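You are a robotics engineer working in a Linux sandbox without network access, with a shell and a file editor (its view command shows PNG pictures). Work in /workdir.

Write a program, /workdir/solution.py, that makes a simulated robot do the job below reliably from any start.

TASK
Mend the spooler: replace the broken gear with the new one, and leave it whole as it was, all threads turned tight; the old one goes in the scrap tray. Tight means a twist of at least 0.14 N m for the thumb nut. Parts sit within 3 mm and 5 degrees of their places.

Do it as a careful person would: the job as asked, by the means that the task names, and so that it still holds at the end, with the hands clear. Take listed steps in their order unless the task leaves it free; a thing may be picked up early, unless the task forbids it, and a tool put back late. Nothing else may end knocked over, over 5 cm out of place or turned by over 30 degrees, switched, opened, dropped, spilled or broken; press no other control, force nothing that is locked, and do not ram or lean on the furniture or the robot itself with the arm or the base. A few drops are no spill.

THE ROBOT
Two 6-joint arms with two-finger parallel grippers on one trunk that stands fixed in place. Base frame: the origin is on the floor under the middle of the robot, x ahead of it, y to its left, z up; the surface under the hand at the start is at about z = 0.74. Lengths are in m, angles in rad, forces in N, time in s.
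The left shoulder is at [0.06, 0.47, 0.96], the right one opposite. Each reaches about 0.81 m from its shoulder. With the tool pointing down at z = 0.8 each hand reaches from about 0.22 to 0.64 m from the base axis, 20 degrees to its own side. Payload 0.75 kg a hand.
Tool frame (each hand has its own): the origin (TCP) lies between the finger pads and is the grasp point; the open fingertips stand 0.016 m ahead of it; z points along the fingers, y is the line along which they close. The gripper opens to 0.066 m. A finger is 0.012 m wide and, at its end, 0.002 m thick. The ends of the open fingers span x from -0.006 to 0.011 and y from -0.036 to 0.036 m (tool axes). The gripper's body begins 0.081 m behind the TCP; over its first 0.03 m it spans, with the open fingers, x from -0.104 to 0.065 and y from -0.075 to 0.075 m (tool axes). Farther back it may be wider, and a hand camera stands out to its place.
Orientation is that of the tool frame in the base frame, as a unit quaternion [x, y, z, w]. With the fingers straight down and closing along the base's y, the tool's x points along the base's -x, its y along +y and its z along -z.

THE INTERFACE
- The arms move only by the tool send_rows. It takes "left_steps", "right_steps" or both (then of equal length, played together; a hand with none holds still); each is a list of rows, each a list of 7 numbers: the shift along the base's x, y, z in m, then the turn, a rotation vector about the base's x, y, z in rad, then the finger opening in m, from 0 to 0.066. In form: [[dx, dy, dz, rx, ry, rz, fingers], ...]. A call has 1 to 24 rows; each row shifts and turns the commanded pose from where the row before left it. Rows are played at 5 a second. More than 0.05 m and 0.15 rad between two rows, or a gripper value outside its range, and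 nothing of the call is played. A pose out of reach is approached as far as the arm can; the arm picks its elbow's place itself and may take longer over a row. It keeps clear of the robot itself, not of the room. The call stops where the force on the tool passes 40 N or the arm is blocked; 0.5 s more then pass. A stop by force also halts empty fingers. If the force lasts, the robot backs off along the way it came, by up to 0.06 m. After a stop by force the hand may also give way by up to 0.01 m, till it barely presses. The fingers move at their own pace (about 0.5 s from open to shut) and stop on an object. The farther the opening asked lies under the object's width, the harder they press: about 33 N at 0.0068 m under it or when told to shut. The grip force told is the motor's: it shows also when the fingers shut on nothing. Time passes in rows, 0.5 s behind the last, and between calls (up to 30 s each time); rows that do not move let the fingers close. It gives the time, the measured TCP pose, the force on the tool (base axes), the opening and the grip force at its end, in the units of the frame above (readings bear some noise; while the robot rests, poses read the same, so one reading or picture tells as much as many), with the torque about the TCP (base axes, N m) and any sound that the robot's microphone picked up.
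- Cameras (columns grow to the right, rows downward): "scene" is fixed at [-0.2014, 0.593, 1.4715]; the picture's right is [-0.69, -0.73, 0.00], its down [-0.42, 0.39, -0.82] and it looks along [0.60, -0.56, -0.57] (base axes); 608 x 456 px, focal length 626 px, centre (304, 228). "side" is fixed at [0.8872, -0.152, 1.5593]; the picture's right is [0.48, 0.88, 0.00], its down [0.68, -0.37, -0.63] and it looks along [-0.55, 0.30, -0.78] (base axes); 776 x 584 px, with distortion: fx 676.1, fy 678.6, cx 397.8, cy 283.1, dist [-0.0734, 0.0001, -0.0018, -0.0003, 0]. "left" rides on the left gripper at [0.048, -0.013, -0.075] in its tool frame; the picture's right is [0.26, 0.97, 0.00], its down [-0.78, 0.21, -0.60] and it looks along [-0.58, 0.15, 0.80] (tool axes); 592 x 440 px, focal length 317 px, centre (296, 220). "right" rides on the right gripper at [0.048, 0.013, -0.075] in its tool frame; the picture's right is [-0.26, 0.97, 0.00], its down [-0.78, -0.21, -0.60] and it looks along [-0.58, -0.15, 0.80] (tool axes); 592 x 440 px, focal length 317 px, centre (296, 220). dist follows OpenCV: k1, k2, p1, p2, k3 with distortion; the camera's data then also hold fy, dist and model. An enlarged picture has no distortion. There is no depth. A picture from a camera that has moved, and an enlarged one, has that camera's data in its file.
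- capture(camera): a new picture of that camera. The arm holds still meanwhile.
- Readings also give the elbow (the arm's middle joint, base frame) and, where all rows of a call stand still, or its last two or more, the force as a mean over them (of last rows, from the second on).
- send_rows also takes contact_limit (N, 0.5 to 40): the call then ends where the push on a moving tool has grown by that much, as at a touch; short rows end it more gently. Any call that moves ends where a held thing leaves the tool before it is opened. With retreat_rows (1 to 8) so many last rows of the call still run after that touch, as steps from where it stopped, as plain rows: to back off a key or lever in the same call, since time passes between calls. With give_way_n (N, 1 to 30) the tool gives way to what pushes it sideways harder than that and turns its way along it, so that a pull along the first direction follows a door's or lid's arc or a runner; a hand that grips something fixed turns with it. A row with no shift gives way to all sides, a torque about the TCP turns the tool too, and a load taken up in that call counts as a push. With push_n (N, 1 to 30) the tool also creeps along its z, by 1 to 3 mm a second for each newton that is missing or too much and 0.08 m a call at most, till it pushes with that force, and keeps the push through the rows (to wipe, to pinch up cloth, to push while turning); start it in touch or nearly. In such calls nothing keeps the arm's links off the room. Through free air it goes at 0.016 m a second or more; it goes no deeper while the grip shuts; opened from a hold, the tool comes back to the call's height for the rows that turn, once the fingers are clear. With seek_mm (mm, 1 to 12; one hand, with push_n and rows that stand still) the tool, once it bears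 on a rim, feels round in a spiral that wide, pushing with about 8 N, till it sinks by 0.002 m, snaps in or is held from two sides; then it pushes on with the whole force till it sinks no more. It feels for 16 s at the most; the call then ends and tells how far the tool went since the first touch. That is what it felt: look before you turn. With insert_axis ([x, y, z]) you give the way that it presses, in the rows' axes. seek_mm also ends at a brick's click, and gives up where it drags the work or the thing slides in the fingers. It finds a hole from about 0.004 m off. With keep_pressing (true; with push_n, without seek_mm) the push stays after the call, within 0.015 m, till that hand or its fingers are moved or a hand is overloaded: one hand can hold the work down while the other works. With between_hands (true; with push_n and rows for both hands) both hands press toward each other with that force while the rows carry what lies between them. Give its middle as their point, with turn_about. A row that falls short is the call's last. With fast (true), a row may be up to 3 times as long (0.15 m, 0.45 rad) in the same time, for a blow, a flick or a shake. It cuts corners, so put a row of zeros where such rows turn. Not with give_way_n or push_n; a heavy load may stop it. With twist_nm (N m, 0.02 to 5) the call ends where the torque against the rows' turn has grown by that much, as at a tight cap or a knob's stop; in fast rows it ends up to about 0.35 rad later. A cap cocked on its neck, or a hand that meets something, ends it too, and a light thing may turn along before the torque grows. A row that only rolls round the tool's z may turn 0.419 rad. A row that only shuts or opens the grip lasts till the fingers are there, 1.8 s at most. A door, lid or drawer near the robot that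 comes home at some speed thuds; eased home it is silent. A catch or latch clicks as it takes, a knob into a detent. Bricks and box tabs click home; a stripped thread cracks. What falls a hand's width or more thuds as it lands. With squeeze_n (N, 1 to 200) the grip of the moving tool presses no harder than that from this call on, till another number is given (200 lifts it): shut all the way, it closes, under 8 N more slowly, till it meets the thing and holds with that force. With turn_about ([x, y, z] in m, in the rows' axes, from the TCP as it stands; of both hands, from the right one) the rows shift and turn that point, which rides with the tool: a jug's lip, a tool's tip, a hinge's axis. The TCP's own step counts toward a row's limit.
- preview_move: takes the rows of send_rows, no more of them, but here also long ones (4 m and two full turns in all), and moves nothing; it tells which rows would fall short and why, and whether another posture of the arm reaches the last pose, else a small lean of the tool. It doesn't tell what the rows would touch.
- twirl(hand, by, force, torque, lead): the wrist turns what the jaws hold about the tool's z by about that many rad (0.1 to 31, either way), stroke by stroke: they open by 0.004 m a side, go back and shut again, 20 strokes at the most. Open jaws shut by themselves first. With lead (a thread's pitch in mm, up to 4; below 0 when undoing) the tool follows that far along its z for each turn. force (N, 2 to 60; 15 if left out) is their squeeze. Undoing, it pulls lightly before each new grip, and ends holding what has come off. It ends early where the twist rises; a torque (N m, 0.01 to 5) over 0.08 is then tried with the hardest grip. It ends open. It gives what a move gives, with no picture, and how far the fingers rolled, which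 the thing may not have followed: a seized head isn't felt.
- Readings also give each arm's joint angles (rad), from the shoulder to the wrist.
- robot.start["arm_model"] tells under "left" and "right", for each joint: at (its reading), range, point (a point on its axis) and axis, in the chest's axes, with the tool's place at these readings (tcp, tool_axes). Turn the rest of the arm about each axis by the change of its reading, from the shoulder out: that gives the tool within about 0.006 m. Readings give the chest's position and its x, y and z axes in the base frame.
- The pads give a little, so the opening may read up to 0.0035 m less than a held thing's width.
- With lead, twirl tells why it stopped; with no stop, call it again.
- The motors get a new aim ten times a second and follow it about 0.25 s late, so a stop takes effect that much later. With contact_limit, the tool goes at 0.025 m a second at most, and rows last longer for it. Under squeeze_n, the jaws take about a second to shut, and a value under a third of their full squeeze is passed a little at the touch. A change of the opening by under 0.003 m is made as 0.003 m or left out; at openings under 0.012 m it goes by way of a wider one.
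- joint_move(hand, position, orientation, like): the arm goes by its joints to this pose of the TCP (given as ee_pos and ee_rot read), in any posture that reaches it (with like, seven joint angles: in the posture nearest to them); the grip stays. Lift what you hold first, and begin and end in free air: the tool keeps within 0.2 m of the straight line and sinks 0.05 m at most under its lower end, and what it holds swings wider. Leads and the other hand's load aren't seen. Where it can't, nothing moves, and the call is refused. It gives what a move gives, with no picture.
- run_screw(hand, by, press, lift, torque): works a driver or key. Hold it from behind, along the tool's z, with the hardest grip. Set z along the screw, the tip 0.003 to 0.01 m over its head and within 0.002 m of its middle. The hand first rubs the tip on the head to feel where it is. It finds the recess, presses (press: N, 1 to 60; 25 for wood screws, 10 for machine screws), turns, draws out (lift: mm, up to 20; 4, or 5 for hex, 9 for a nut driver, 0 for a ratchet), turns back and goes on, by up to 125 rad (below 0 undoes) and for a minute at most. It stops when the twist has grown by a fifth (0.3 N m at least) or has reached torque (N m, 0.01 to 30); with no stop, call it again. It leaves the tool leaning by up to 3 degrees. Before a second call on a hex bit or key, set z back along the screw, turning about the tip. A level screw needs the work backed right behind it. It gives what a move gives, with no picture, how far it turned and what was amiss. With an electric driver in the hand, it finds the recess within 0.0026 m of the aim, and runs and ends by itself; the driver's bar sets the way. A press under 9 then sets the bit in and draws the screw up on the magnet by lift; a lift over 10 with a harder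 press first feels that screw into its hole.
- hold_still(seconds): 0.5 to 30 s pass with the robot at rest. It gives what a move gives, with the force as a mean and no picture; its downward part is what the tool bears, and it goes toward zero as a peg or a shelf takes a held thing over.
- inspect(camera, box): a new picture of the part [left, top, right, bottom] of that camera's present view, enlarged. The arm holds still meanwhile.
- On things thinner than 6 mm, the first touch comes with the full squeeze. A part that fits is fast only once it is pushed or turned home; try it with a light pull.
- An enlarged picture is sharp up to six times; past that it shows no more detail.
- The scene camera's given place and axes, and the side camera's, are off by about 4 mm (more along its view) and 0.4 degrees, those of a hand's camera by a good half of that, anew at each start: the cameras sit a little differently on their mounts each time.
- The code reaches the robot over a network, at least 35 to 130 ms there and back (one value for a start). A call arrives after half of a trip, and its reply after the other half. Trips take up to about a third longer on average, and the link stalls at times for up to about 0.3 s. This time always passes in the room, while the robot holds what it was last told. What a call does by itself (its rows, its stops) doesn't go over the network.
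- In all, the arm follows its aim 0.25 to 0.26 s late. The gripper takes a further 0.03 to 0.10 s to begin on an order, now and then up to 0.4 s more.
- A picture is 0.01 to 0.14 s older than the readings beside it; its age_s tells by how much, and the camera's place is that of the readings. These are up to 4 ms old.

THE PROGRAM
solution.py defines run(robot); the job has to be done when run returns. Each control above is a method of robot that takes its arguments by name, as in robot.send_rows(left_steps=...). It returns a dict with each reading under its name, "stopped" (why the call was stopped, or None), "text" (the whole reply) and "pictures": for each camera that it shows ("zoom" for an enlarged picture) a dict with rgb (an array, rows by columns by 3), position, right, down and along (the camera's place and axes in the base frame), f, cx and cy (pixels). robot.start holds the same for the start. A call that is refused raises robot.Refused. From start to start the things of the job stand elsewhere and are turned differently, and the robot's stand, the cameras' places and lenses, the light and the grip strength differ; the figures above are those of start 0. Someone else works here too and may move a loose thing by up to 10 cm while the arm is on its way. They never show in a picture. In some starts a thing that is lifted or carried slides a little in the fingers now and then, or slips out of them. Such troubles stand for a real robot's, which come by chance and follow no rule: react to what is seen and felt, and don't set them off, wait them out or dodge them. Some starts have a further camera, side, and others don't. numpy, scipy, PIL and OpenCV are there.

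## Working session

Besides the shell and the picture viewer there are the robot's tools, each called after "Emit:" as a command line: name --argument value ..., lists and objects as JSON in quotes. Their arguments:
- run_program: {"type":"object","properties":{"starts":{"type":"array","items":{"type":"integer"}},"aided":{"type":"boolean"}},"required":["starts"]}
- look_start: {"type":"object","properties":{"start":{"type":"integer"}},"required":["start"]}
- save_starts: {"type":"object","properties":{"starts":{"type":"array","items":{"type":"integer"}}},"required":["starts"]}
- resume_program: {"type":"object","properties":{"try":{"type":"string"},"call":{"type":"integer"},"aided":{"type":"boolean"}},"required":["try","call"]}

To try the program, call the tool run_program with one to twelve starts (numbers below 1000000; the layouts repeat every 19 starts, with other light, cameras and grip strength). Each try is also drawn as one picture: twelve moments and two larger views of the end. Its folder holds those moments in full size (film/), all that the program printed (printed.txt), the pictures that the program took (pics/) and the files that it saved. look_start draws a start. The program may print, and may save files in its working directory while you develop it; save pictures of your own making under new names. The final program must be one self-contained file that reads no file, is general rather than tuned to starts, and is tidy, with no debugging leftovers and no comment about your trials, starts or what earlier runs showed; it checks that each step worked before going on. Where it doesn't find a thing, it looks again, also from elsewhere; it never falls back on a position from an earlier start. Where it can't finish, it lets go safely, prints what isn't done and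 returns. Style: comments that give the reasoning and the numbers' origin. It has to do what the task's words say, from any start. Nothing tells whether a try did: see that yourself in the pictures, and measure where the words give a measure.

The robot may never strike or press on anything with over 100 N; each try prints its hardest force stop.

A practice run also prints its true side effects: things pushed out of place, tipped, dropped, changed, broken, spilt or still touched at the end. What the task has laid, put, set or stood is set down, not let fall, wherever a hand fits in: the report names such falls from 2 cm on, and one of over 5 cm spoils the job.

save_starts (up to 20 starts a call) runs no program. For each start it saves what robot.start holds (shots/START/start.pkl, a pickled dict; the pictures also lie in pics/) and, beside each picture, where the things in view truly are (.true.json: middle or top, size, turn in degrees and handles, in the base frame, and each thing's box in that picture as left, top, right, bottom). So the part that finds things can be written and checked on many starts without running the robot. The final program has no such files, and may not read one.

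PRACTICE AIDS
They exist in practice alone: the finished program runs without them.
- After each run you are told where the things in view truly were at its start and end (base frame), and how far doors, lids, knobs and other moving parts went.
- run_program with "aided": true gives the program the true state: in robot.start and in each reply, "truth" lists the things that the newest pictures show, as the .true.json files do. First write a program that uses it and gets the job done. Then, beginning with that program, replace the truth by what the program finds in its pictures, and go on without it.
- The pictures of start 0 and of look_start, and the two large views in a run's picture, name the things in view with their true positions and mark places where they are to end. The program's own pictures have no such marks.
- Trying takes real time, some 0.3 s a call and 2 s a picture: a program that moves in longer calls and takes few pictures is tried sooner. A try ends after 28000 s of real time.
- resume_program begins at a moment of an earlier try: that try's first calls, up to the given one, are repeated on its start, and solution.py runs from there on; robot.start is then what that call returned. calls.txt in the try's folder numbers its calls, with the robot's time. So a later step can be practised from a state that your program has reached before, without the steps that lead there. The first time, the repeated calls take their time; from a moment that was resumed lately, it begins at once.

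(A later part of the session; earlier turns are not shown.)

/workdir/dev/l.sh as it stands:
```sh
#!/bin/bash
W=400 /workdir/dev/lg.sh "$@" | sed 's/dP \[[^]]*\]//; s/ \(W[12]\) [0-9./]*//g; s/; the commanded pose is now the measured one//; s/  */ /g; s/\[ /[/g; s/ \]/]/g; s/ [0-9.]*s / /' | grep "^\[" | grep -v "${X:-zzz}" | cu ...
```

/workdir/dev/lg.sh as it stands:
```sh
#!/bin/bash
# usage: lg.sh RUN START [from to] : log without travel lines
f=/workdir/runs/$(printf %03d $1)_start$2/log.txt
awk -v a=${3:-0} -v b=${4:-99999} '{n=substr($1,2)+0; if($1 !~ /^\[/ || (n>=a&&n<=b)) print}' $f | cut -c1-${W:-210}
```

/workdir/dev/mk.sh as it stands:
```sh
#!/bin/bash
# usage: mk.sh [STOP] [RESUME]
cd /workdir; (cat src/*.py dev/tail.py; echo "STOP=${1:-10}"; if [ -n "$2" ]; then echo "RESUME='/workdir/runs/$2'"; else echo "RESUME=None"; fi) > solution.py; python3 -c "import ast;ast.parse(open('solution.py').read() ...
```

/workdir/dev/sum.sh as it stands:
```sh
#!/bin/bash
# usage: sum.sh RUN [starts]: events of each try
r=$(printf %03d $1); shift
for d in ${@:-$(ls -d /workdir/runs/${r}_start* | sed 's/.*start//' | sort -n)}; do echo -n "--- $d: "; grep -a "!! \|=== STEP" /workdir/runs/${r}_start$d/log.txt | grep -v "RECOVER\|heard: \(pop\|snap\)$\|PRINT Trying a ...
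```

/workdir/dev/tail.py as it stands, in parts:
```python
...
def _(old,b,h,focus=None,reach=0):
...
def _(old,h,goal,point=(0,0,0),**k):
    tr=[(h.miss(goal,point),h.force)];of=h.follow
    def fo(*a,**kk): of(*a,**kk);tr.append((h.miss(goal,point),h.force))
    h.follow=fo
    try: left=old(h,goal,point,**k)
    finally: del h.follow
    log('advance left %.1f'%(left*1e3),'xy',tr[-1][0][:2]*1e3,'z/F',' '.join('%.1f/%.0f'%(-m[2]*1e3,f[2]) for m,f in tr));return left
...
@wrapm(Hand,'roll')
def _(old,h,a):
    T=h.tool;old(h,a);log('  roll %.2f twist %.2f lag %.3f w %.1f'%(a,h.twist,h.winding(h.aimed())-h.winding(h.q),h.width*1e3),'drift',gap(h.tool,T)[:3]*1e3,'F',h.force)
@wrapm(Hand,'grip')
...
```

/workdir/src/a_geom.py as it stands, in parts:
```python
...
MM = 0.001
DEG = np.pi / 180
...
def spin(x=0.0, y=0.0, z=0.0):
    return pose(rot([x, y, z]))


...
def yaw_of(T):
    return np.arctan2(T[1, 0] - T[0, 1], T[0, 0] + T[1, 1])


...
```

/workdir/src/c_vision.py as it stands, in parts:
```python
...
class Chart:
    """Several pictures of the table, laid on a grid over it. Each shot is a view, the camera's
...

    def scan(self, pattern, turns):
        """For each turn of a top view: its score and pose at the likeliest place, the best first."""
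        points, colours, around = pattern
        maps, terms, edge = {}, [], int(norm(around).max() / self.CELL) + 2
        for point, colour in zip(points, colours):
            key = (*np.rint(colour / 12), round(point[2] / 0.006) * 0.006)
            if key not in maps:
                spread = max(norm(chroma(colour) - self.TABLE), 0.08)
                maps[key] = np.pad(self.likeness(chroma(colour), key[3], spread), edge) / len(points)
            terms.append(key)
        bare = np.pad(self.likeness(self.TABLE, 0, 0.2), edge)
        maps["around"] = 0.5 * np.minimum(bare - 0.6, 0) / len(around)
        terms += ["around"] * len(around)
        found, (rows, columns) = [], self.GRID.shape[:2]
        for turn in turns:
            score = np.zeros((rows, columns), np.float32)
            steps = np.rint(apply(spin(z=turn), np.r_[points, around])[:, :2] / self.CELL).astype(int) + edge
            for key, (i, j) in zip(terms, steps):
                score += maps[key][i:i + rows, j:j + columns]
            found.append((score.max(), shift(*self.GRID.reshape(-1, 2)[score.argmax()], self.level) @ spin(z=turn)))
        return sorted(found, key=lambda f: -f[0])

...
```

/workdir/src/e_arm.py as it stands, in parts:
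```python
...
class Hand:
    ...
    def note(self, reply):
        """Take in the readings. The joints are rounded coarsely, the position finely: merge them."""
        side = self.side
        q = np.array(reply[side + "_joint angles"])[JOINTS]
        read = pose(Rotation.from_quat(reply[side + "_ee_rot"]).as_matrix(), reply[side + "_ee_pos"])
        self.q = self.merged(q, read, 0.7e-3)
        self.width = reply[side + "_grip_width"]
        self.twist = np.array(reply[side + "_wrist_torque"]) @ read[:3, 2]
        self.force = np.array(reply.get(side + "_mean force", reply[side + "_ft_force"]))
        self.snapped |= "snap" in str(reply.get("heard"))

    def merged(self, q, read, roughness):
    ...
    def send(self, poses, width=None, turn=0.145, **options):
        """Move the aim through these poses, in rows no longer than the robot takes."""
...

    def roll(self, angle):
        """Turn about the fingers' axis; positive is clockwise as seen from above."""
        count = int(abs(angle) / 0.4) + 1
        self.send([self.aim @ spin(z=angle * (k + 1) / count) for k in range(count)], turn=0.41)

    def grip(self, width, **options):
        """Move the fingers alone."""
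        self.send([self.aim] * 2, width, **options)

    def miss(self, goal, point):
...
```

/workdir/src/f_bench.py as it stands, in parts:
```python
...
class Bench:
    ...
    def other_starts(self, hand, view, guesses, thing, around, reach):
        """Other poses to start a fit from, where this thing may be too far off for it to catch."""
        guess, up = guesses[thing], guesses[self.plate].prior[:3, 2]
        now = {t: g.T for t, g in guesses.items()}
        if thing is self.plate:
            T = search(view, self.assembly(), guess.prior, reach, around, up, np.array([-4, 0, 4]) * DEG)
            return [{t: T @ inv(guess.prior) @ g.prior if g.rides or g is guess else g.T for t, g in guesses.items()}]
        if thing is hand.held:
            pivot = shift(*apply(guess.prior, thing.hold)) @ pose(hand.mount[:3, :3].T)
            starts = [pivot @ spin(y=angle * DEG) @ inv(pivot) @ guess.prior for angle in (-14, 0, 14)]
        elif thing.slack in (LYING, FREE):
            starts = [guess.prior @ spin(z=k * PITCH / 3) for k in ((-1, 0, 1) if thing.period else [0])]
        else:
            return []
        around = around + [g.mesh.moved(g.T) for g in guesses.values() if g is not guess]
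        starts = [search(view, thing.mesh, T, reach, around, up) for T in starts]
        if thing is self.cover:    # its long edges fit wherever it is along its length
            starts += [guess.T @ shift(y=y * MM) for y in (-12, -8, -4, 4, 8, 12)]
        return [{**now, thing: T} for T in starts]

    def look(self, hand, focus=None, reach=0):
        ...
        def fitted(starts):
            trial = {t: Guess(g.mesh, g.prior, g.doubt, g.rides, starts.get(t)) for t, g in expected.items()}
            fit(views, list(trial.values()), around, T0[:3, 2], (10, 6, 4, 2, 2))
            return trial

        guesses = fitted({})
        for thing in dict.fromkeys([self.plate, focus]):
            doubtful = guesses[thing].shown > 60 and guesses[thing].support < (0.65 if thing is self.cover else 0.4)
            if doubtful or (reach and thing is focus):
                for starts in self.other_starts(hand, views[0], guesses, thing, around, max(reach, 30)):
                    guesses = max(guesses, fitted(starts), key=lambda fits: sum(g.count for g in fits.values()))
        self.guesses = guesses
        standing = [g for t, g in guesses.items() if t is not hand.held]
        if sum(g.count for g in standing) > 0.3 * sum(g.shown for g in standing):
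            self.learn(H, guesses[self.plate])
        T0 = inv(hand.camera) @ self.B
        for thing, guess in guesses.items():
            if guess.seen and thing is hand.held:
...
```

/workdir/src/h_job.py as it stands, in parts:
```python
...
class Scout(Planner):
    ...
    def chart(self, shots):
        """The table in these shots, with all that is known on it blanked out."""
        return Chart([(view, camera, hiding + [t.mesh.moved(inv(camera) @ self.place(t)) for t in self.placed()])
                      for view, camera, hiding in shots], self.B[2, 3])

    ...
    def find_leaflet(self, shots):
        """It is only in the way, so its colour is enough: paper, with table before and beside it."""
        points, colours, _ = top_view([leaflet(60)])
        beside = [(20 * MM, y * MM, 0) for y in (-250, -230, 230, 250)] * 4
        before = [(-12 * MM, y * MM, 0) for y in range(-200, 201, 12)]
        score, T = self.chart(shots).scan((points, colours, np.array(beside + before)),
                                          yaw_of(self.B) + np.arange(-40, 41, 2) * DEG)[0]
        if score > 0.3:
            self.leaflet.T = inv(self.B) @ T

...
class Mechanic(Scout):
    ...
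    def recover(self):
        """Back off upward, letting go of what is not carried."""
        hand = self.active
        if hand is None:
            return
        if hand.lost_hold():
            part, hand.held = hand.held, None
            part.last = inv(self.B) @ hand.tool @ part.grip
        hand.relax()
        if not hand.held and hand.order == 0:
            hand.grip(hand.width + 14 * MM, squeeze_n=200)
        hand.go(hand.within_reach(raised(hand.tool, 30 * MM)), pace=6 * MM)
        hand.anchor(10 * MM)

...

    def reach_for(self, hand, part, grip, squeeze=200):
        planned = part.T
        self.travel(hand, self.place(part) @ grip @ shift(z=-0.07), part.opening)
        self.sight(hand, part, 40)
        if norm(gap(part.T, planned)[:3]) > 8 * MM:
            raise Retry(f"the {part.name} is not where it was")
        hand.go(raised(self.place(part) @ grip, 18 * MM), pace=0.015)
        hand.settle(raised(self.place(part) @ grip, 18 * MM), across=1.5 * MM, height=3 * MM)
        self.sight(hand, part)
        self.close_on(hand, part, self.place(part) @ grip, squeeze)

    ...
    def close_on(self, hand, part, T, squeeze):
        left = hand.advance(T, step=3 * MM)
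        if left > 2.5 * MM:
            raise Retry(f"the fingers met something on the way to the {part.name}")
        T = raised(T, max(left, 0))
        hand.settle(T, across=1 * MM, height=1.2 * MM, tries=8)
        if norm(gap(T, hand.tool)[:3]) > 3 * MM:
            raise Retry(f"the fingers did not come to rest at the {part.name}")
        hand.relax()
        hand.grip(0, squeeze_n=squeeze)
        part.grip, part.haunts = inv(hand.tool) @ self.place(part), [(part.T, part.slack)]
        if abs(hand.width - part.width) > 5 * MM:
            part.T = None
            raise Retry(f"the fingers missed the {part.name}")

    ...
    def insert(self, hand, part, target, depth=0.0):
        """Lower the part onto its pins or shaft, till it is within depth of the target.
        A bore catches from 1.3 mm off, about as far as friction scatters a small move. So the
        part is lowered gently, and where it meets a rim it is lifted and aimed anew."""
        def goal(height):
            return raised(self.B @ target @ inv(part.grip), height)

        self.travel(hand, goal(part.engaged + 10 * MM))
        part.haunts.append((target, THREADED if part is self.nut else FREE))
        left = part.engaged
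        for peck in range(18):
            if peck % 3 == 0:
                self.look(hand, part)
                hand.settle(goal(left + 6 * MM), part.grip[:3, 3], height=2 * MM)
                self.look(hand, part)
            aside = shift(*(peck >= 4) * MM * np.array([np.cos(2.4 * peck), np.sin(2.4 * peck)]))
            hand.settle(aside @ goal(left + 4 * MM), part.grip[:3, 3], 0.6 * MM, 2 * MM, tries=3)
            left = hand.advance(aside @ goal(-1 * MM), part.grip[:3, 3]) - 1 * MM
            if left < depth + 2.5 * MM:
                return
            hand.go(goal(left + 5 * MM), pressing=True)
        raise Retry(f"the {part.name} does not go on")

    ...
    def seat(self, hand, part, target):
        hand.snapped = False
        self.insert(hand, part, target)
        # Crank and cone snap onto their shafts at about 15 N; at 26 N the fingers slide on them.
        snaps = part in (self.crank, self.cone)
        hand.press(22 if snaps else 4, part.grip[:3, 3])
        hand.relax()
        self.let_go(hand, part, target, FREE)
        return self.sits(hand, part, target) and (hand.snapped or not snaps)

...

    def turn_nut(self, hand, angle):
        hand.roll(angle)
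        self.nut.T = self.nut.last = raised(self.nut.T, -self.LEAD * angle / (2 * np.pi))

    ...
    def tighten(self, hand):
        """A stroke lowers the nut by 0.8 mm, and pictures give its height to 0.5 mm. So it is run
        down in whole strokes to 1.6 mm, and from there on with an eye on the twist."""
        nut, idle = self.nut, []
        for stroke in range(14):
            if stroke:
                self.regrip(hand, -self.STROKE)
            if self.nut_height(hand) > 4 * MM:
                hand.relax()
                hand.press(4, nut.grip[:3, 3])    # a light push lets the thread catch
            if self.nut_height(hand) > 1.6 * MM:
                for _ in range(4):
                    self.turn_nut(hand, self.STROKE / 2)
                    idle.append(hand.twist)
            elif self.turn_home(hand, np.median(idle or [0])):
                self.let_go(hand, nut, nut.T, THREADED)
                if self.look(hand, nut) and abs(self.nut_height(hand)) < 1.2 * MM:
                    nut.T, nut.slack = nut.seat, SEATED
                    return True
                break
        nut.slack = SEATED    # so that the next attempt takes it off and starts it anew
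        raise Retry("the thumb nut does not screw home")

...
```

```bash
cd /workdir && cp -r src old/src_ctx8 && python3 - <<'E'
import re
def sub(f,a,b,n=1):
    s=open(f).read();assert s.count(a)>=1,(f,a);assert n==0 or s.count(a)==n,(f,a,s.count(a));open(f,'w').write(s.replace(a,b))
A='src/e_arm.py';F='src/f_bench.py';H='src/h_job.py';C='src/c_vision.py'
sub(A,'''        self.snapped |= "snap" in str(reply.get("heard"))
''','''        heard = str(reply.get("heard"))    # a push fit snaps as it goes on, and pops as it comes off
        self.snapped = heard.rfind("snap") > heard.rfind("pop") or (self.snapped and "pop" not in heard)
''')
sub(A,'''    def roll(self, angle):
        """Turn about the fingers' axis; positive is clockwise as seen from above."""
        count = int(abs(angle) / 0.4) + 1
        self.send([self.aim @ spin(z=angle * (k + 1) / count) for k in range(count)], turn=0.41)

    def grip(self, width, **options):
        """Move the fingers alone."""
        self.send([self.aim] * 2, width, **options)
''','''    def roll(self, angle, **options):
        """Turn about the fingers' axis; positive is clockwise as seen from above."""
        count = int(abs(angle) / 0.4) + 1
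        self.send([self.aim @ spin(z=angle * (k + 1) / count) for k in range(count)], turn=0.41, **options)

    def grip(self, width):
        """Move the fingers alone, till they are there or have stopped; they may start late."""
        for again in range(3):
            before = self.width
            self.send([self.aim], width)
            if abs(self.width - self.order) < 2 * MM or (again and abs(self.width - before) < 1 * MM):
                break
''')
sub(F,'''for angle in (-14, 0, 14)]''','''for angle in (-14, -6, 0, 6, 14)]''')
sub(F,'''            if doubtful or (reach and thing is focus):
''','''            if doubtful or thing is hand.held or (reach and thing is focus):
''')
sub(H,', squeeze_n=200)',')',0)
sub(H,'hand.grip(0, squeeze_n=squeeze)','hand.grip(0)')
sub(H,', squeeze=200)',')',0)
sub(H,', squeeze)',')',0)
sub(H,'''            if left < depth + 2.5 * MM:
''','''            if left < depth + 2.5 * MM or hand.snapped:
''')
sub(H,'''        hand.snapped = False
        self.insert(hand, part, target)
''','''        self.insert(hand, part, target)
''')
sub(H,'''        left = part.engaged
        for peck''','''        left, hand.snapped = part.engaged, False
        for peck''')
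sub(H,'''    def turn_nut(self, hand, angle):
        hand.roll(angle)
''','''    def turn_nut(self, hand, angle, **options):
        hand.roll(angle, **options)
''')
sub(H,'''                    self.turn_nut(hand, self.STROKE / 2)
''','''                    self.turn_nut(hand, self.STROKE / 2, twist_nm=0.15)
''')
sub(C,'''    def scan(self, pattern, turns):
        """For each turn of a top view: its score and pose at the likeliest place, the best first."""
''','''    def scan(self, pattern, turns, allowed=True):
        """For each turn of a top view: its score and pose at the likeliest place, the best first."""
''')
sub(C,'''            score = np.zeros((rows, columns), np.float32)
''','''            score = np.full((rows, columns), np.where(allowed, 0, -1), np.float32)
''')
sub(H,'''        """It is only in the way, so its colour is enough: paper, with table before and beside it."""
''','''        """It is only in the way, so its colour is enough: paper, with table before and beside it.
        It stands behind the spooler, if at all; the floor beside the table has its colour too."""
''')
sub(H,'''        score, T = self.chart(shots).scan((points, colours, np.array(beside + before)),
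                                          yaw_of(self.B) + np.arange(-40, 41, 2) * DEG)[0]
''','''        behind = (abs(Chart.GRID - self.B[:2, 3] - (0.16, 0)) < (0.13, 0.25)).all(-1)
        score, T = self.chart(shots).scan((points, colours, np.array(beside + before)),
                                          np.arange(-30, 31, 2) * DEG, behind)[0]
''')
T='dev/tail.py'
sub(T,'''def _(old,h,a):
    T=h.tool;old(h,a)''','''def _(old,h,a,**k):
    T=h.tool;old(h,a,**k)''')
E
grep -n "squeeze" src/*.py; dev/mk.sh
```

```text
(no output)
```

Emit:
run_program --starts '[22,28,25,29,37,24,21,23,30,34,35,36]' --aided true

```text
start 22: the program ran to its end; ended at 1078 s after 1004 calls; force stops 0; side effects: none; picture: runs/050_start22/film.png
truly, at the start (base frame, m): crank gear middle [0.52, -0.028, 0.773], turned -90.0 degrees; spindle gear middle [0.52, -0.124, 0.773], turned -90.0 degrees; new gear middle [0.393, -0.105, 0.746], turned 82.0 degrees; gear cover middle [0.52, -0.068, 0.773], turned -90.0 degrees; thumb nut middle [0.52, -0.086, 0.782], turned -90.0 degrees; spooler crank middle [0.52, -0.005, 0.805], turned -90.0 degrees; winding cone middle [0.52, -0.124, 0.826], turned -90.0 degrees; broken gear middle [0.52, -0.086, 0.762], turned -82.0 degrees; scrap tray top [0.398, 0.185, 0.744], turned -80.0 degrees; scrap tray middle [0.398, 0.185, 0.755], turned -80.0 degrees
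truly, at the end (base frame, m): crank gear middle [0.52, -0.028, 0.773], turned -89.0 degrees; spindle gear middle [0.52, -0.124, 0.773], turned -92.0 degrees; new gear middle [0.52, -0.086, 0.762], turned 98.0 degrees; gear cover middle [0.52, -0.068, 0.773], turned -90.0 degrees; thumb nut middle [0.52, -0.086, 0.782], turned -86.0 degrees; spooler crank middle [0.52, -0.005, 0.805], turned -90.0 degrees; winding cone middle [0.52, -0.124, 0.826], turned -91.0 degrees; broken gear middle [0.4, 0.185, 0.75], turned -12.0 degrees; scrap tray top [0.398, 0.185, 0.744], turned -80.0 degrees; scrap tray middle [0.398, 0.185, 0.755], turned -80.0 degrees
Trying again: the fingers did not come to rest at the thumb nut
Trying again: the new gear is not where it was
Trying again: the fingers did not come to rest at the thumb nut
DONE
calls 1004 sim 1078 real 981 cpu 78

start 28: the program ran to its end; ended at 1207 s after 1128 calls; force stops 0; side effects: none; picture: runs/050_start28/film.png
truly, at the start (base frame, m): crank gear middle [0.52, -0.028, 0.773], turned -90.0 degrees; spindle gear middle [0.52, -0.124, 0.773], turned -90.0 degrees; new gear middle [0.44, -0.296, 0.746], turned -16.0 degrees; gear cover middle [0.52, -0.068, 0.773], turned -90.0 degrees; thumb nut middle [0.52, -0.086, 0.782], turned -90.0 degrees; spooler crank middle [0.52, -0.005, 0.805], turned -90.0 degrees; winding cone middle [0.52, -0.124, 0.826], turned -90.0 degrees; broken gear middle [0.52, -0.086, 0.762], turned -82.0 degrees; scrap tray top [0.455, 0.178, 0.744], turned -124.0 degrees; scrap tray middle [0.455, 0.178, 0.755], turned -124.0 degrees
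truly, at the end (base frame, m): crank gear middle [0.52, -0.028, 0.773], turned -91.0 degrees; spindle gear middle [0.52, -0.124, 0.773], turned -90.0 degrees; new gear middle [0.52, -0.086, 0.762], turned 17.0 degrees; gear cover middle [0.52, -0.068, 0.773], turned -90.0 degrees; thumb nut middle [0.52, -0.086, 0.782], turned -94.0 degrees; spooler crank middle [0.52, -0.005, 0.805], turned -90.0 degrees; winding cone middle [0.52, -0.124, 0.826], turned -90.0 degrees; broken gear middle [0.458, 0.177, 0.75], turned -55.0 degrees; scrap tray top [0.455, 0.178, 0.744], turned -124.0 degrees; scrap tray middle [0.455, 0.178, 0.755], turned -124.0 degrees
Trying again: the fingers did not come to rest at the thumb nut
Trying again: the fingers did not come to rest at the thumb nut
Trying again: the fingers did not come to rest at the thumb nut
Trying again: the fingers did not come to rest at the thumb nut
Trying again: the fingers did not come to rest at the thumb nut
Trying again: the fingers did not come to rest at the thumb nut
Trying again: the fingers did not come to rest at the thumb nut
DONE
calls 1128 sim 1207 real 1103 cpu 89

start 25: the program ran to its end; ended at 950 s after 839 calls; force stops 0; side effects: none; picture: runs/050_start25/film.png
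truly, at the start (base frame, m): crank gear middle [0.37, 0.122, 0.773], turned -90.0 degrees; spindle gear middle [0.37, 0.026, 0.773], turned -90.0 degrees; new gear middle [0.277, -0.091, 0.746], turned 0.0 degrees; gear cover middle [0.37, 0.082, 0.773], turned -90.0 degrees; thumb nut middle [0.37, 0.064, 0.782], turned -90.0 degrees; spooler crank middle [0.37, 0.145, 0.805], turned -90.0 degrees; winding cone middle [0.37, 0.026, 0.826], turned -90.0 degrees; broken gear middle [0.37, 0.064, 0.762], turned -82.0 degrees; scrap tray top [0.331, 0.347, 0.744], turned -97.0 degrees; leaflet middle [0.527, 0.128, 0.873], turned -89.0 degrees; scrap tray middle [0.331, 0.347, 0.755], turned -97.0 degrees
truly, at the end (base frame, m): crank gear middle [0.37, 0.122, 0.773], turned -91.0 degrees; spindle gear middle [0.37, 0.026, 0.773], turned -90.0 degrees; new gear middle [0.37, 0.064, 0.762], turned -16.0 degrees; gear cover middle [0.37, 0.082, 0.773], turned -90.0 degrees; thumb nut middle [0.37, 0.064, 0.782], turned -43.0 degrees; spooler crank middle [0.37, 0.145, 0.805], turned -91.0 degrees; winding cone middle [0.37, 0.026, 0.826], turned -90.0 degrees; broken gear middle [0.332, 0.346, 0.75], turned 1.0 degrees; scrap tray top [0.331, 0.347, 0.744], turned -97.0 degrees; scrap tray middle [0.331, 0.347, 0.755], turned -97.0 degrees
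DONE
calls 839 sim 950 real 865 cpu 75

start 29: the program ran to its end; ended at 561 s after 523 calls; force stops 0; side effects: sp cover is still touched; picture: runs/050_start29/film.png
truly, at the start (base frame, m): crank gear middle [0.47, 0.022, 0.773], turned -90.0 degrees; spindle gear middle [0.47, -0.074, 0.773], turned -90.0 degrees; new gear middle [0.359, -0.131, 0.746], turned -136.0 degrees; gear cover middle [0.47, -0.018, 0.773], turned -90.0 degrees; thumb nut middle [0.47, -0.036, 0.782], turned -90.0 degrees; spooler crank middle [0.47, 0.045, 0.805], turned -90.0 degrees; winding cone middle [0.47, -0.074, 0.826], turned -90.0 degrees; broken gear middle [0.47, -0.036, 0.762], turned -82.0 degrees; scrap tray top [0.467, 0.183, 0.744], turned -118.0 degrees; scrap tray middle [0.467, 0.183, 0.755], turned -118.0 degrees; leaflet middle [0.668, -0.026, 0.873], turned -90.0 degrees
truly, at the end (base frame, m): crank gear middle [0.47, 0.022, 0.773], turned -90.0 degrees; spindle gear middle [0.47, -0.074, 0.773], turned -90.0 degrees; new gear middle [0.359, -0.131, 0.746], turned -136.0 degrees; gear cover middle [0.47, -0.019, 0.774], turned -90.0 degrees; thumb nut middle [0.47, -0.036, 0.786], turned -97.0 degrees; spooler crank middle [0.321, -0.001, 0.762], turned -89.0 degrees; winding cone middle [0.461, -0.289, 0.788], turned -90.0 degrees; broken gear middle [0.47, -0.036, 0.762], turned -81.0 degrees; scrap tray top [0.467, 0.183, 0.744], turned -118.0 degrees; leaflet middle [0.668, -0.026, 0.873], turned -90.0 degrees; scrap tray middle [0.467, 0.183, 0.755], turned -118.0 degrees
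Trying again: the fingers did not come to rest at the thumb nut
Trying again: the fingers did not come to rest at the thumb nut
Trying again: the fingers did not come to rest at the thumb nut
Trying again: the fingers did not come to rest at the thumb nut
Trying again: the fingers did not come to rest at the thumb nut
Trying again: the fingers did not come to rest at the thumb nut
Trying again: the fingers did not come to rest at the thumb nut
Trying again: the fingers did not come to rest at the thumb nut
Trying again: the fingers did not come to rest at the thumb nut
Trying again: the fingers did not come to rest at the thumb nut
Trying again: the fingers did not come to rest at the thumb nut
Trying again: the fingers did not come to rest at the thumb nut
FAILED Unfinished('too many attempts have failed')
calls 523 sim 561 real 511 cpu 32

start 37: the program ran to its end; ended at 1189 s after 1010 calls; force stops 0; side effects: none; picture: runs/050_start37/film.png
truly, at the start (base frame, m): crank gear middle [0.47, 0.122, 0.773], turned -90.0 degrees; spindle gear middle [0.47, 0.026, 0.773], turned -90.0 degrees; new gear middle [0.524, -0.13, 0.746], turned -133.0 degrees; gear cover middle [0.47, 0.082, 0.773], turned -90.0 degrees; thumb nut middle [0.47, 0.064, 0.782], turned -90.0 degrees; spooler crank middle [0.47, 0.145, 0.805], turned -90.0 degrees; winding cone middle [0.47, 0.026, 0.826], turned -90.0 degrees; broken gear middle [0.47, 0.064, 0.762], turned -82.0 degrees; scrap tray top [0.505, 0.278, 0.744], turned -110.0 degrees; scrap tray middle [0.505, 0.278, 0.755], turned -110.0 degrees; leaflet middle [0.707, 0.095, 0.873], turned -91.0 degrees
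truly, at the end (base frame, m): crank gear middle [0.47, 0.122, 0.773], turned -89.0 degrees; spindle gear middle [0.47, 0.026, 0.773], turned -90.0 degrees; new gear middle [0.47, 0.064, 0.762], turned -131.0 degrees; gear cover middle [0.47, 0.082, 0.773], turned -90.0 degrees; thumb nut middle [0.47, 0.064, 0.782], turned 74.0 degrees; spooler crank middle [0.362, 0.09, 0.75], turned -16.0 degrees; winding cone middle [0.323, 0.254, 0.788], turned -90.0 degrees; broken gear middle [0.506, 0.277, 0.75], turned -102.0 degrees; scrap tray top [0.505, 0.278, 0.744], turned -110.0 degrees; scrap tray middle [0.505, 0.278, 0.755], turned -110.0 degrees; leaflet middle [0.707, 0.095, 0.873], turned -91.0 degrees
Trying again: the cover is not where it was
Trying again: the cover is not where it was
Trying again: the left arm stopped: stopped in row 3 (left hand): the held thing left the tool; the commanded pose is now the measured one
FAILED Unfinished('not found: the crank')
calls 1010 sim 1188 real 1057 cpu 96

start 24: the program ran to its end; ended at 999 s after 928 calls; force stops 0; side effects: none; picture: runs/050_start24/film.png
truly, at the start (base frame, m): crank gear middle [0.42, 0.072, 0.773], turned -90.0 degrees; spindle gear middle [0.42, -0.024, 0.773], turned -90.0 degrees; new gear middle [0.347, -0.024, 0.746], turned -100.0 degrees; gear cover middle [0.42, 0.032, 0.773], turned -90.0 degrees; thumb nut middle [0.42, 0.014, 0.782], turned -90.0 degrees; spooler crank middle [0.42, 0.095, 0.805], turned -90.0 degrees; winding cone middle [0.42, -0.024, 0.826], turned -90.0 degrees; broken gear middle [0.42, 0.014, 0.762], turned -82.0 degrees; scrap tray top [0.339, 0.252, 0.744], turned -91.0 degrees; scrap tray middle [0.339, 0.252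, 0.755], turned -91.0 degrees; leaflet middle [0.608, 0.134, 0.873], turned -91.0 degrees
truly, at the end (base frame, m): crank gear middle [0.42, 0.072, 0.773], turned -91.0 degrees; spindle gear middle [0.42, -0.024, 0.773], turned -90.0 degrees; new gear middle [0.42, 0.014, 0.762], turned -180.0 degrees; gear cover middle [0.42, 0.032, 0.773], turned -90.0 degrees; thumb nut middle [0.42, 0.014, 0.782], turned -124.0 degrees; spooler crank middle [0.42, 0.095, 0.805], turned -90.0 degrees; winding cone middle [0.42, -0.024, 0.826], turned -90.0 degrees; broken gear middle [0.339, 0.251, 0.75], turned 8.0 degrees; scrap tray top [0.339, 0.252, 0.744], turned -91.0 degrees; scrap tray middle [0.339, 0.252, 0.755], turned -91.0 degrees
Trying again: the fingers did not come to rest at the thumb nut
DONE
calls 928 sim 999 real 914 cpu 76

start 21: the program ran to its end; ended at 1000 s after 912 calls; force stops 0; side effects: none; picture: runs/050_start21/film.png
truly, at the start (base frame, m): crank gear middle [0.42, 0.022, 0.773], turned -90.0 degrees; spindle gear middle [0.42, -0.074, 0.773], turned -90.0 degrees; new gear middle [0.339, 0.035, 0.746], turned 98.0 degrees; gear cover middle [0.42, -0.018, 0.773], turned -90.0 degrees; thumb nut middle [0.42, -0.036, 0.782], turned -90.0 degrees; spooler crank middle [0.42, 0.045, 0.805], turned -90.0 degrees; winding cone middle [0.42, -0.074, 0.826], turned -90.0 degrees; broken gear middle [0.42, -0.036, 0.762], turned -82.0 degrees; scrap tray top [0.282, 0.221, 0.744], turned -103.0 degrees; scrap tray middle [0.282, 0.221, 0.755], turned -103.0 degrees; leaflet middle [0.633, 0.076, 0.873], turned -86.0 degrees
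truly, at the end (base frame, m): crank gear middle [0.42, 0.022, 0.773], turned -91.0 degrees; spindle gear middle [0.42, -0.074, 0.773], turned -89.0 degrees; new gear middle [0.42, -0.036, 0.762], turned 164.0 degrees; gear cover middle [0.42, -0.018, 0.773], turned -90.0 degrees; thumb nut middle [0.42, -0.036, 0.782], turned -25.0 degrees; spooler crank middle [0.42, 0.045, 0.805], turned -90.0 degrees; winding cone middle [0.42, -0.074, 0.826], turned -90.0 degrees; broken gear middle [0.282, 0.221, 0.75], turned 175.0 degrees; scrap tray top [0.282, 0.221, 0.744], turned -103.0 degrees; scrap tray middle [0.282, 0.221, 0.755], turned -103.0 degrees
DONE
calls 912 sim 1000 real 977 cpu 79

start 23: the program ran to its end; ended at 288 s after 194 calls; force stops 0; side effects: none; picture: runs/050_start23/film.png
truly, at the start (base frame, m): crank gear middle [0.42, 0.022, 0.773], turned -90.0 degrees; spindle gear middle [0.42, -0.074, 0.773], turned -90.0 degrees; new gear middle [0.415, -0.209, 0.746], turned -175.0 degrees; gear cover middle [0.42, -0.018, 0.773], turned -90.0 degrees; thumb nut middle [0.42, -0.036, 0.782], turned -90.0 degrees; spooler crank middle [0.42, 0.045, 0.805], turned -90.0 degrees; winding cone middle [0.42, -0.074, 0.826], turned -90.0 degrees; broken gear middle [0.42, -0.036, 0.762], turned -82.0 degrees; scrap tray top [0.462, 0.225, 0.744], turned -114.0 degrees; scrap tray middle [0.462, 0.225, 0.755], turned -114.0 degrees; leaflet middle [0.652, -0.013, 0.873], turned -89.0 degrees
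truly, at the end (base frame, m): crank gear middle [0.42, 0.022, 0.773], turned -90.0 degrees; spindle gear middle [0.42, -0.074, 0.773], turned -90.0 degrees; new gear middle [0.415, -0.209, 0.746], turned -175.0 degrees; gear cover middle [0.42, -0.018, 0.773], turned -90.0 degrees; thumb nut middle [0.42, -0.036, 0.782], turned -90.0 degrees; spooler crank middle [0.42, 0.045, 0.805], turned -90.0 degrees; winding cone middle [0.481, -0.368, 0.763], turned -64.0 degrees; broken gear middle [0.42, -0.036, 0.762], turned -82.0 degrees; scrap tray top [0.462, 0.225, 0.744], turned -114.0 degrees; scrap tray middle [0.462, 0.225, 0.755], turned -114.0 degrees
truly, parts that move: ball winder spindle turns from 0 (shut) to 360 (open) degrees: 0 at the start, 0 to 0 on the way, 0 at the end
Trying again: the right arm stopped: stopped in row 1 (right hand): the held thing left the tool; the commanded pose is now the measured one
FAILED Unfinished('not found: the cone')
calls 194 sim 288 real 265 cpu 24

start 30: the program ran to its end; ended at 948 s after 887 calls; force stops 0; side effects: none; picture: runs/050_start30/film.png
truly, at the start (base frame, m): crank gear middle [0.37, 0.122, 0.773], turned -90.0 degrees; spindle gear middle [0.37, 0.026, 0.773], turned -90.0 degrees; new gear middle [0.303, -0.101, 0.746], turned -148.0 degrees; gear cover middle [0.37, 0.082, 0.773], turned -90.0 degrees; thumb nut middle [0.37, 0.064, 0.782], turned -90.0 degrees; spooler crank middle [0.37, 0.145, 0.805], turned -90.0 degrees; winding cone middle [0.37, 0.026, 0.826], turned -90.0 degrees; broken gear middle [0.37, 0.064, 0.762], turned -82.0 degrees; scrap tray top [0.416, 0.377, 0.744], turned -101.0 degrees; leaflet middle [0.576, 0.069, 0.873],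 turned -96.0 degrees; scrap tray middle [0.416, 0.377, 0.755], turned -101.0 degrees
truly, at the end (base frame, m): crank gear middle [0.37, 0.122, 0.773], turned -90.0 degrees; spindle gear middle [0.37, 0.026, 0.773], turned -90.0 degrees; new gear middle [0.37, 0.064, 0.762], turned -180.0 degrees; gear cover middle [0.37, 0.082, 0.773], turned -90.0 degrees; thumb nut middle [0.37, 0.064, 0.782], turned -40.0 degrees; spooler crank middle [0.37, 0.145, 0.805], turned -90.0 degrees; winding cone middle [0.37, 0.026, 0.826], turned -91.0 degrees; broken gear middle [0.419, 0.376, 0.75], turned -2.0 degrees; scrap tray top [0.416, 0.377, 0.744], turned -101.0 degrees; scrap tray middle [0.416, 0.377, 0.755], turned -101.0 degrees
DONE
calls 887 sim 948 real 904 cpu 92

start 34: the program ran to its end; ended at 909 s after 819 calls; force stops 0; side effects: none; picture: runs/050_start34/film.png
truly, at the start (base frame, m): crank gear middle [0.47, 0.172, 0.773], turned -90.0 degrees; spindle gear middle [0.47, 0.076, 0.773], turned -90.0 degrees; new gear middle [0.304, -0.025, 0.746], turned -24.0 degrees; gear cover middle [0.47, 0.132, 0.773], turned -90.0 degrees; thumb nut middle [0.47, 0.114, 0.782], turned -90.0 degrees; spooler crank middle [0.47, 0.195, 0.805], turned -90.0 degrees; winding cone middle [0.47, 0.076, 0.826], turned -90.0 degrees; broken gear middle [0.47, 0.114, 0.762], turned -82.0 degrees; scrap tray top [0.417, 0.425, 0.744], turned -102.0 degrees; scrap tray middle [0.417, 0.425, 0.755], turned -102.0 degrees; leaflet middle [0.671, 0.249, 0.873], turned -93.0 degrees
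truly, at the end (base frame, m): crank gear middle [0.47, 0.172, 0.773], turned -91.0 degrees; spindle gear middle [0.47, 0.076, 0.773], turned -90.0 degrees; new gear middle [0.47, 0.114, 0.762], turned -82.0 degrees; gear cover middle [0.47, 0.132, 0.773], turned -90.0 degrees; thumb nut middle [0.47, 0.114, 0.782], turned -42.0 degrees; spooler crank middle [0.47, 0.195, 0.805], turned -91.0 degrees; winding cone middle [0.47, 0.076, 0.826], turned -90.0 degrees; broken gear middle [0.418, 0.424, 0.75], turned -4.0 degrees; scrap tray top [0.417, 0.425, 0.744], turned -102.0 degrees; scrap tray middle [0.417, 0.425, 0.755], turned -102.0 degrees
DONE
calls 819 sim 909 real 856 cpu 75

start 35: the program ran to its end; ended at 1005 s after 900 calls; force stops 0; side effects: none; picture: runs/050_start35/film.png
truly, at the start (base frame, m): crank gear middle [0.37, 0.072, 0.773], turned -90.0 degrees; spindle gear middle [0.37, -0.024, 0.773], turned -90.0 degrees; new gear middle [0.393, 0.178, 0.746], turned 102.0 degrees; gear cover middle [0.37, 0.032, 0.773], turned -90.0 degrees; thumb nut middle [0.37, 0.014, 0.782], turned -90.0 degrees; spooler crank middle [0.37, 0.095, 0.805], turned -90.0 degrees; winding cone middle [0.37, -0.024, 0.826], turned -90.0 degrees; broken gear middle [0.37, 0.014, 0.762], turned -82.0 degrees; scrap tray top [0.232, 0.193, 0.744], turned -109.0 degrees; scrap tray middle [0.232, 0.193, 0.755], turned -109.0 degrees; leaflet middle [0.603, 0.028, 0.873], turned -87.0 degrees
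truly, at the end (base frame, m): crank gear middle [0.37, 0.072, 0.773], turned -90.0 degrees; spindle gear middle [0.37, -0.024, 0.773], turned -93.0 degrees; new gear middle [0.37, 0.014, 0.762], turned 114.0 degrees; gear cover middle [0.37, 0.032, 0.773], turned -90.0 degrees; thumb nut middle [0.37, 0.014, 0.782], turned 89.0 degrees; spooler crank middle [0.371, 0.095, 0.805], turned -91.0 degrees; winding cone middle [0.37, -0.024, 0.826], turned -89.0 degrees; broken gear middle [0.233, 0.192, 0.75], turned 170.0 degrees; scrap tray top [0.232, 0.193, 0.744], turned -109.0 degrees; scrap tray middle [0.232, 0.193, 0.755], turned -109.0 degrees
Trying again: the scrap tray is not where it was
Trying again: the scrap tray is not where it was
DONE
calls 900 sim 1005 real 957 cpu 88

start 36: the program ran to its end; ended at 917 s after 829 calls; force stops 0; side effects: none; picture: runs/050_start36/film.png
truly, at the start (base frame, m): crank gear middle [0.37, 0.172, 0.773], turned -90.0 degrees; spindle gear middle [0.37, 0.076, 0.773], turned -90.0 degrees; new gear middle [0.305, 0.01, 0.746], turned -148.0 degrees; gear cover middle [0.37, 0.132, 0.773], turned -90.0 degrees; thumb nut middle [0.37, 0.114, 0.782], turned -90.0 degrees; spooler crank middle [0.37, 0.195, 0.805], turned -90.0 degrees; winding cone middle [0.37, 0.076, 0.826], turned -90.0 degrees; broken gear middle [0.37, 0.114, 0.762], turned -82.0 degrees; scrap tray top [0.304, 0.416, 0.744], turned -93.0 degrees; scrap tray middle [0.304, 0.416, 0.755], turned -93.0 degrees; leaflet middle [0.56, 0.179, 0.873], turned -102.0 degrees
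truly, at the end (base frame, m): crank gear middle [0.37, 0.172, 0.773], turned -90.0 degrees; spindle gear middle [0.37, 0.076, 0.773], turned -91.0 degrees; new gear middle [0.37, 0.114, 0.762], turned -115.0 degrees; gear cover middle [0.37, 0.133, 0.773], turned -90.0 degrees; thumb nut middle [0.37, 0.114, 0.782], turned -79.0 degrees; spooler crank middle [0.37, 0.195, 0.805], turned -90.0 degrees; winding cone middle [0.37, 0.076, 0.826], turned -89.0 degrees; broken gear middle [0.306, 0.418, 0.75], turned 5.0 degrees; scrap tray top [0.306, 0.422, 0.744], turned -93.0 degrees; scrap tray middle [0.306, 0.422, 0.755], turned -93.0 degrees
DONE
calls 829 sim 917 real 860 cpu 80
```

```bash
cd /workdir; dev/sum.sh 50 23 37 35 36; dev/l.sh 50 23 60 110 | cut -c1-170; grep -a -h "leaflet" runs/050_*/log.txt | cut -c1-120
```

```text
--- 23: [35] S0;[89] (right hand): the held thing left the tool;[194] FAILED Unfinished('not found: the cone');[194] calls 194 sim 288 real 265 cpu 24;

--- 37: [36] S0;[106] S1;[143] S2;[317] S3;[350] S4;[430] S5;[498] S6;[503] the cover is not where it was;[510] TRUTH moved gear cover [0.498, 0.428, 0.743] -> [0.58, 0.398, 0.743] yaw 0.0 tilt 0;[511] the cover is not where it was;[566] S7;[876] S8;[895] (left hand): the held thing left the tool;[1010] FAILED Unfinished('not found: the crank');[1010] calls 1010 sim 1188 real 1057 cpu 96;

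--- 35: [40] S0;[103] S1;[136] S2;[318] S3;[356] S4;[387] the scrap tray is not where it was;[407] the scrap tray is not where it was;[440] S5;[506] S6;[552] S7;[796] S8;[846] S9;[900] DONE;[900] calls 900 sim 1005 real 957 cpu 88;

--- 36: [45] S0;[106] S1;[142] S2;[308] S3;[340] S4;[379] S5;[440] S6;[483] S7;[719] S8;[762] S9;[829] DONE;[829] calls 829 sim 917 real 860 cpu 80;

[61] travel l [424 250 906] hd -31 lean 10 calls 2 miss [-0.7 2.2 0.7 -0. -0. -0.2]
[62] look l tray OK plate 0.32/91 tray 0.40/321 cover 0.62/19 crank 0.56/39 | d [-5.5 2.9 -0.1 0.1 -0.1 -1.1]
[62] find 1.48 [416. -208.] 5
[64] travel l [260 470 1018] hd 0 lean 0 calls 2 miss [-0.4 1.5 -3. -0.3 1.6 0.3]
[66] travel r [386 -230 854] hd 36 lean 10 calls 4 miss [-1.5 1. 1. 0.1 0. 0.2]
[67] look r new OK plate 0.40/75 new 0.62/329 | d [-0.3 0.1 0. 0.1 -0.2 -0.1]
[67] plan cone right [423 -71 865] hd 30 lean 6 s0.530 c1000 -> [534 -335 827] hd 30 lean 6 s0.477 c89 0.2s
[69] travel r [417 -75 935] hd 30 lean 6 calls 2 miss [0.1 0.8 5.3 0.3 -0.2 -0.2]
[70] look r cone OK plate 0.33/91 new 0.80/77 old 0.19/27 cover 0.49/76 nut 0.70/65 crank 0.67/144 cone 0.58/227 | d [0.1 -0. 0.1 0.1 -0. -0.]
[72] settle 1 [-0.1 1.2 1.7 0.2 -0.1 0.3]
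[73] look r cone OK plate 0.38/116 new 0.77/101 old 0.23/35 cover 0.52/71 nut 0.69/78 crank 0.64/101 cone 0.52/260 | d [0.1 -0.1 0. -0.1 -0.1 -0.]
[78] advance left -2.7 xy [1.1 1.] z/F 16.3/0 14.1/0 11.0/1 5.3/1 2.5/1 -2.7/2
[79] settle 1 [0.5 0.6 1.1 0.1 -0.1 0.1]
[82] grip w 28.6 force 32.7 {}
[83] !! heard: pop
[84] look r cone OK plate 0.34/97 new 0.78/102 old 0.24/34 cover 0.51/84 nut 0.69/71 crank 0.68/130 cone 0.48/266 | d [-1.1 -0.1 -0.4 0. -0.8 0.4] inhand [2.9 -0.1 7.5]
[84] plan cone right [534 -335 826] hd 30 lean 5 s0.480 c86 0.0s
[87] travel r [534 -335 846] hd 30 lean 5 calls 3 miss [-4. -1.4 -3.4 -0.1 0.3 0.]
[88] look r cone OK cone 0.44/247 | d [1.8 -0.8 2.1 0.5 1.4 0.1] inhand [2.8 -0.2 9.8]
[89] !! stopped: stopped in row 1 (right hand): the held thing left the tool
[89] !! PRINT Trying again: the right arm stopped: stopped in row 1 (right hand): the held thing left the tool
[89] !! RECOVER
[95] travel r [456 -355 978] hd 16 lean 10 calls 2 miss [-1.9 -1.6 -2.2 0.2 0.2 -0.]
[96] look r plate NOT SEEN 
[98] travel r [514 -411 978] hd 76 lean 10 calls 2 miss [0.8 0.2 0.2 -0.1 -0.2 0.3]
[99] look r plate OK plate 0.32/28 tray 0.29/43
[100] travel r [475 -277 978] hd -44 lean 10 calls 1 miss [-2. 0.3 1.4 0.2 -0.3 -0.5]
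[101] look r plate NOT SEEN 
[101] find 0.27 [768. -532.] 0
[103] travel r [300 -120 1068] hd 0 lean 10 calls 2 miss [-1.1 2.9 -5.9 -0.6 0.1 0.]
[104] look r plate OK plate 0.55/308 tray 0.39/64 new 0.61/133 old 0.24/31 cover 0.50/75 nut 0.66/54 crank 0.74/153
[106] travel r [300 -100 1068] hd 0 lean 15 calls 2 miss [0.7 -0. -1.6 -0.2 0.2 -0.1]
[107] look r plate OK plate 0.55/204 new 0.57/111 old 0.25/30 cover 0.43/40 nut 0.67/53
[108] travel r [320 -320 1068] hd 0 lean 15 calls 1 miss [1.8 -0.3 -6.4 -0.3 0.8 -0.]
[109] look r plate OK plate 0.52/143 new 0.57/49 old 0.41/19
[62] leaflet (array([636.3,  74.7, 739.7]), np.float64(-86.0)) [0.633, 0.076, 0.873] y-86.0 t0
[63] leaflet (array([748. ,  22.1, 738.7]), np.float64(-84.0)) [0.74, 0.027, 0.873] y-85.0 t0
[59] leaflet (array([660.5,   0. , 738.6]), np.float64(-90.0)) [0.652, -0.013, 0.873] y-89.0 t0
[61] leaflet (array([620.5, 132. , 739.6]), np.float64(-90.0)) [0.608, 0.134, 0.873] y-91.0 t0
[65] leaflet (array([540.5, 120. , 739.7]), np.float64(-90.0)) [0.527, 0.128, 0.873] y-89.0 t0
[61] leaflet (array([704. , -37.9, 738.2]), np.float64(-84.0)) [0.7, -0.052, 0.873] y-85.0 t0
[61] leaflet (array([668.3, -22.7, 739.8]), np.float64(-94.0)) [0.668, -0.026, 0.873] y-90.0 t0
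[63] leaflet (array([592. ,  69.9, 738.6]), np.float64(-96.0)) [0.576, 0.069, 0.873] y-96.0 t0
[63] leaflet (array([680.4, 256.6, 739.6]), np.float64(-92.0)) [0.671, 0.249, 0.873] y-93.0 t0
[64] leaflet (array([616.3,  18.7, 738.9]), np.float64(-86.0)) [0.603, 0.028, 0.873] y-87.0 t0
[69] leaflet (array([571. , 183.2, 738.6]), np.float64(-100.0)) [0.56, 0.179, 0.873] y-102.0 t0
[61] leaflet (array([720.5, 100. , 739.1]), np.float64(-90.0)) [0.707, 0.095, 0.873] y-91.0 t0
```

```bash
cd /workdir && dev/l.sh 50 29 255 330 | cut -c1-170
```

```text
[260] settle 8 [4. 3.2 5.8 0.6 -0.6 0.1]
[260] !! PRINT Trying again: the fingers did not come to rest at the thumb nut
[260] !! RECOVER
[263] plan nut right [477 -35 796] hd 60 lean 0 s0.604 c14 -> [388 -224 757] hd 60 lean 0 s0.410 c10 0.0s
[265] travel r [477 -35 866] hd -101 lean 0 calls 2 miss [0.3 1.3 1.6 0.2 -0.1 -0.]
[266] look r nut OK plate 0.70/416 new 0.75/61 old 0.17/40 cover 0.55/153 nut 0.48/60 crank 0.58/148 cone 0.26/62 | d [0. 0. 0.6 -0.1 0.1 0.]
[267] settle 0 [0. -0.6 -1.5 -0.2 0.1 0.1]
[269] look r nut OK plate 0.64/392 new 0.70/65 old 0.16/61 cover 0.41/155 nut 0.46/241 crank 0.54/101 cone 0.25/47 | d [0.5 0.3 0.4 -0.3 0.4 0.]
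[271] advance left -3.0 xy [4.8 5.8] z/F 18.3/1 11.3/0 -3.0/6
[279] settle 8 [5. 5.9 6.1 1.1 -1. -0.2]
[279] !! PRINT Trying again: the fingers did not come to rest at the thumb nut
[279] !! RECOVER
[282] plan nut right [477 -35 797] hd 60 lean 0 s0.604 c14 -> [388 -224 758] hd 60 lean 0 s0.410 c10 0.0s
[284] travel r [477 -35 867] hd -101 lean 0 calls 2 miss [0.9 -0.3 -6.3 -0.1 0. -0.1]
[285] look r nut OK plate 0.69/390 new 0.70/61 old 0.17/38 cover 0.55/148 nut 0.51/64 crank 0.54/153 cone 0.28/65 | d [0.1 0. 0.2 -0.2 0.1 0.]
[292] settle 6 [7. 6.5 16.1 1.9 -2. 0.1]
[294] look r nut OK plate 0.66/410 new 0.71/68 old 0.16/55 cover 0.45/167 nut 0.40/232 crank 0.59/87 cone 0.25/43 | d [0.5 0.2 -0.4 -0.4 0.4 0.]
[297] advance left -5.7 xy [3.2 5.] z/F 6.4/-0 2.0/-1 -5.7/14
[299] settle 2 [0.9 -0.2 -0.3 -0.2 -0.1 -0.1]
[302] grip w 20.8 force 32.2 {}
[303] roll -5.20 twist 0.00 lag -0.009 w 20.8 drift [-2.1 -0.4 -1.5] F [-3. -3.1 0.2]
[310] settle 5 [1. 1.1 0.2 0.3 -0.2 0.]
[312] roll 5.20 twist -0.02 lag 0.006 w 35.8 drift [2.5 1.8 6.4] F [-1.5 -1.8 0.9]
[314] look r nut OK plate 0.74/428 new 0.73/48 old 0.24/80 cover 0.65/284 nut 0.56/309 crank 0.63/95 cone 0.30/55 | d [0. -0. -0.3 -0. 0. 0.]
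[317] advance left -6.7 xy [3.8 4.4] z/F 10.7/1 8.2/1 3.1/1 -6.7/5
[325] settle 8 [4.1 4.9 7.1 0.9 -0.8 0.1]
[325] !! PRINT Trying again: the fingers did not come to rest at the thumb nut
[325] !! RECOVER
[328] plan nut right [477 -35 797] hd 60 lean 0 s0.604 c14 -> [388 -224 758] hd 60 lean 0 s0.410 c10 0.0s
[330] travel r [477 -35 867] hd -101 lean 0 calls 2 miss [0.3 -0.5 1.3 0.1 -0.1 0.2]
```

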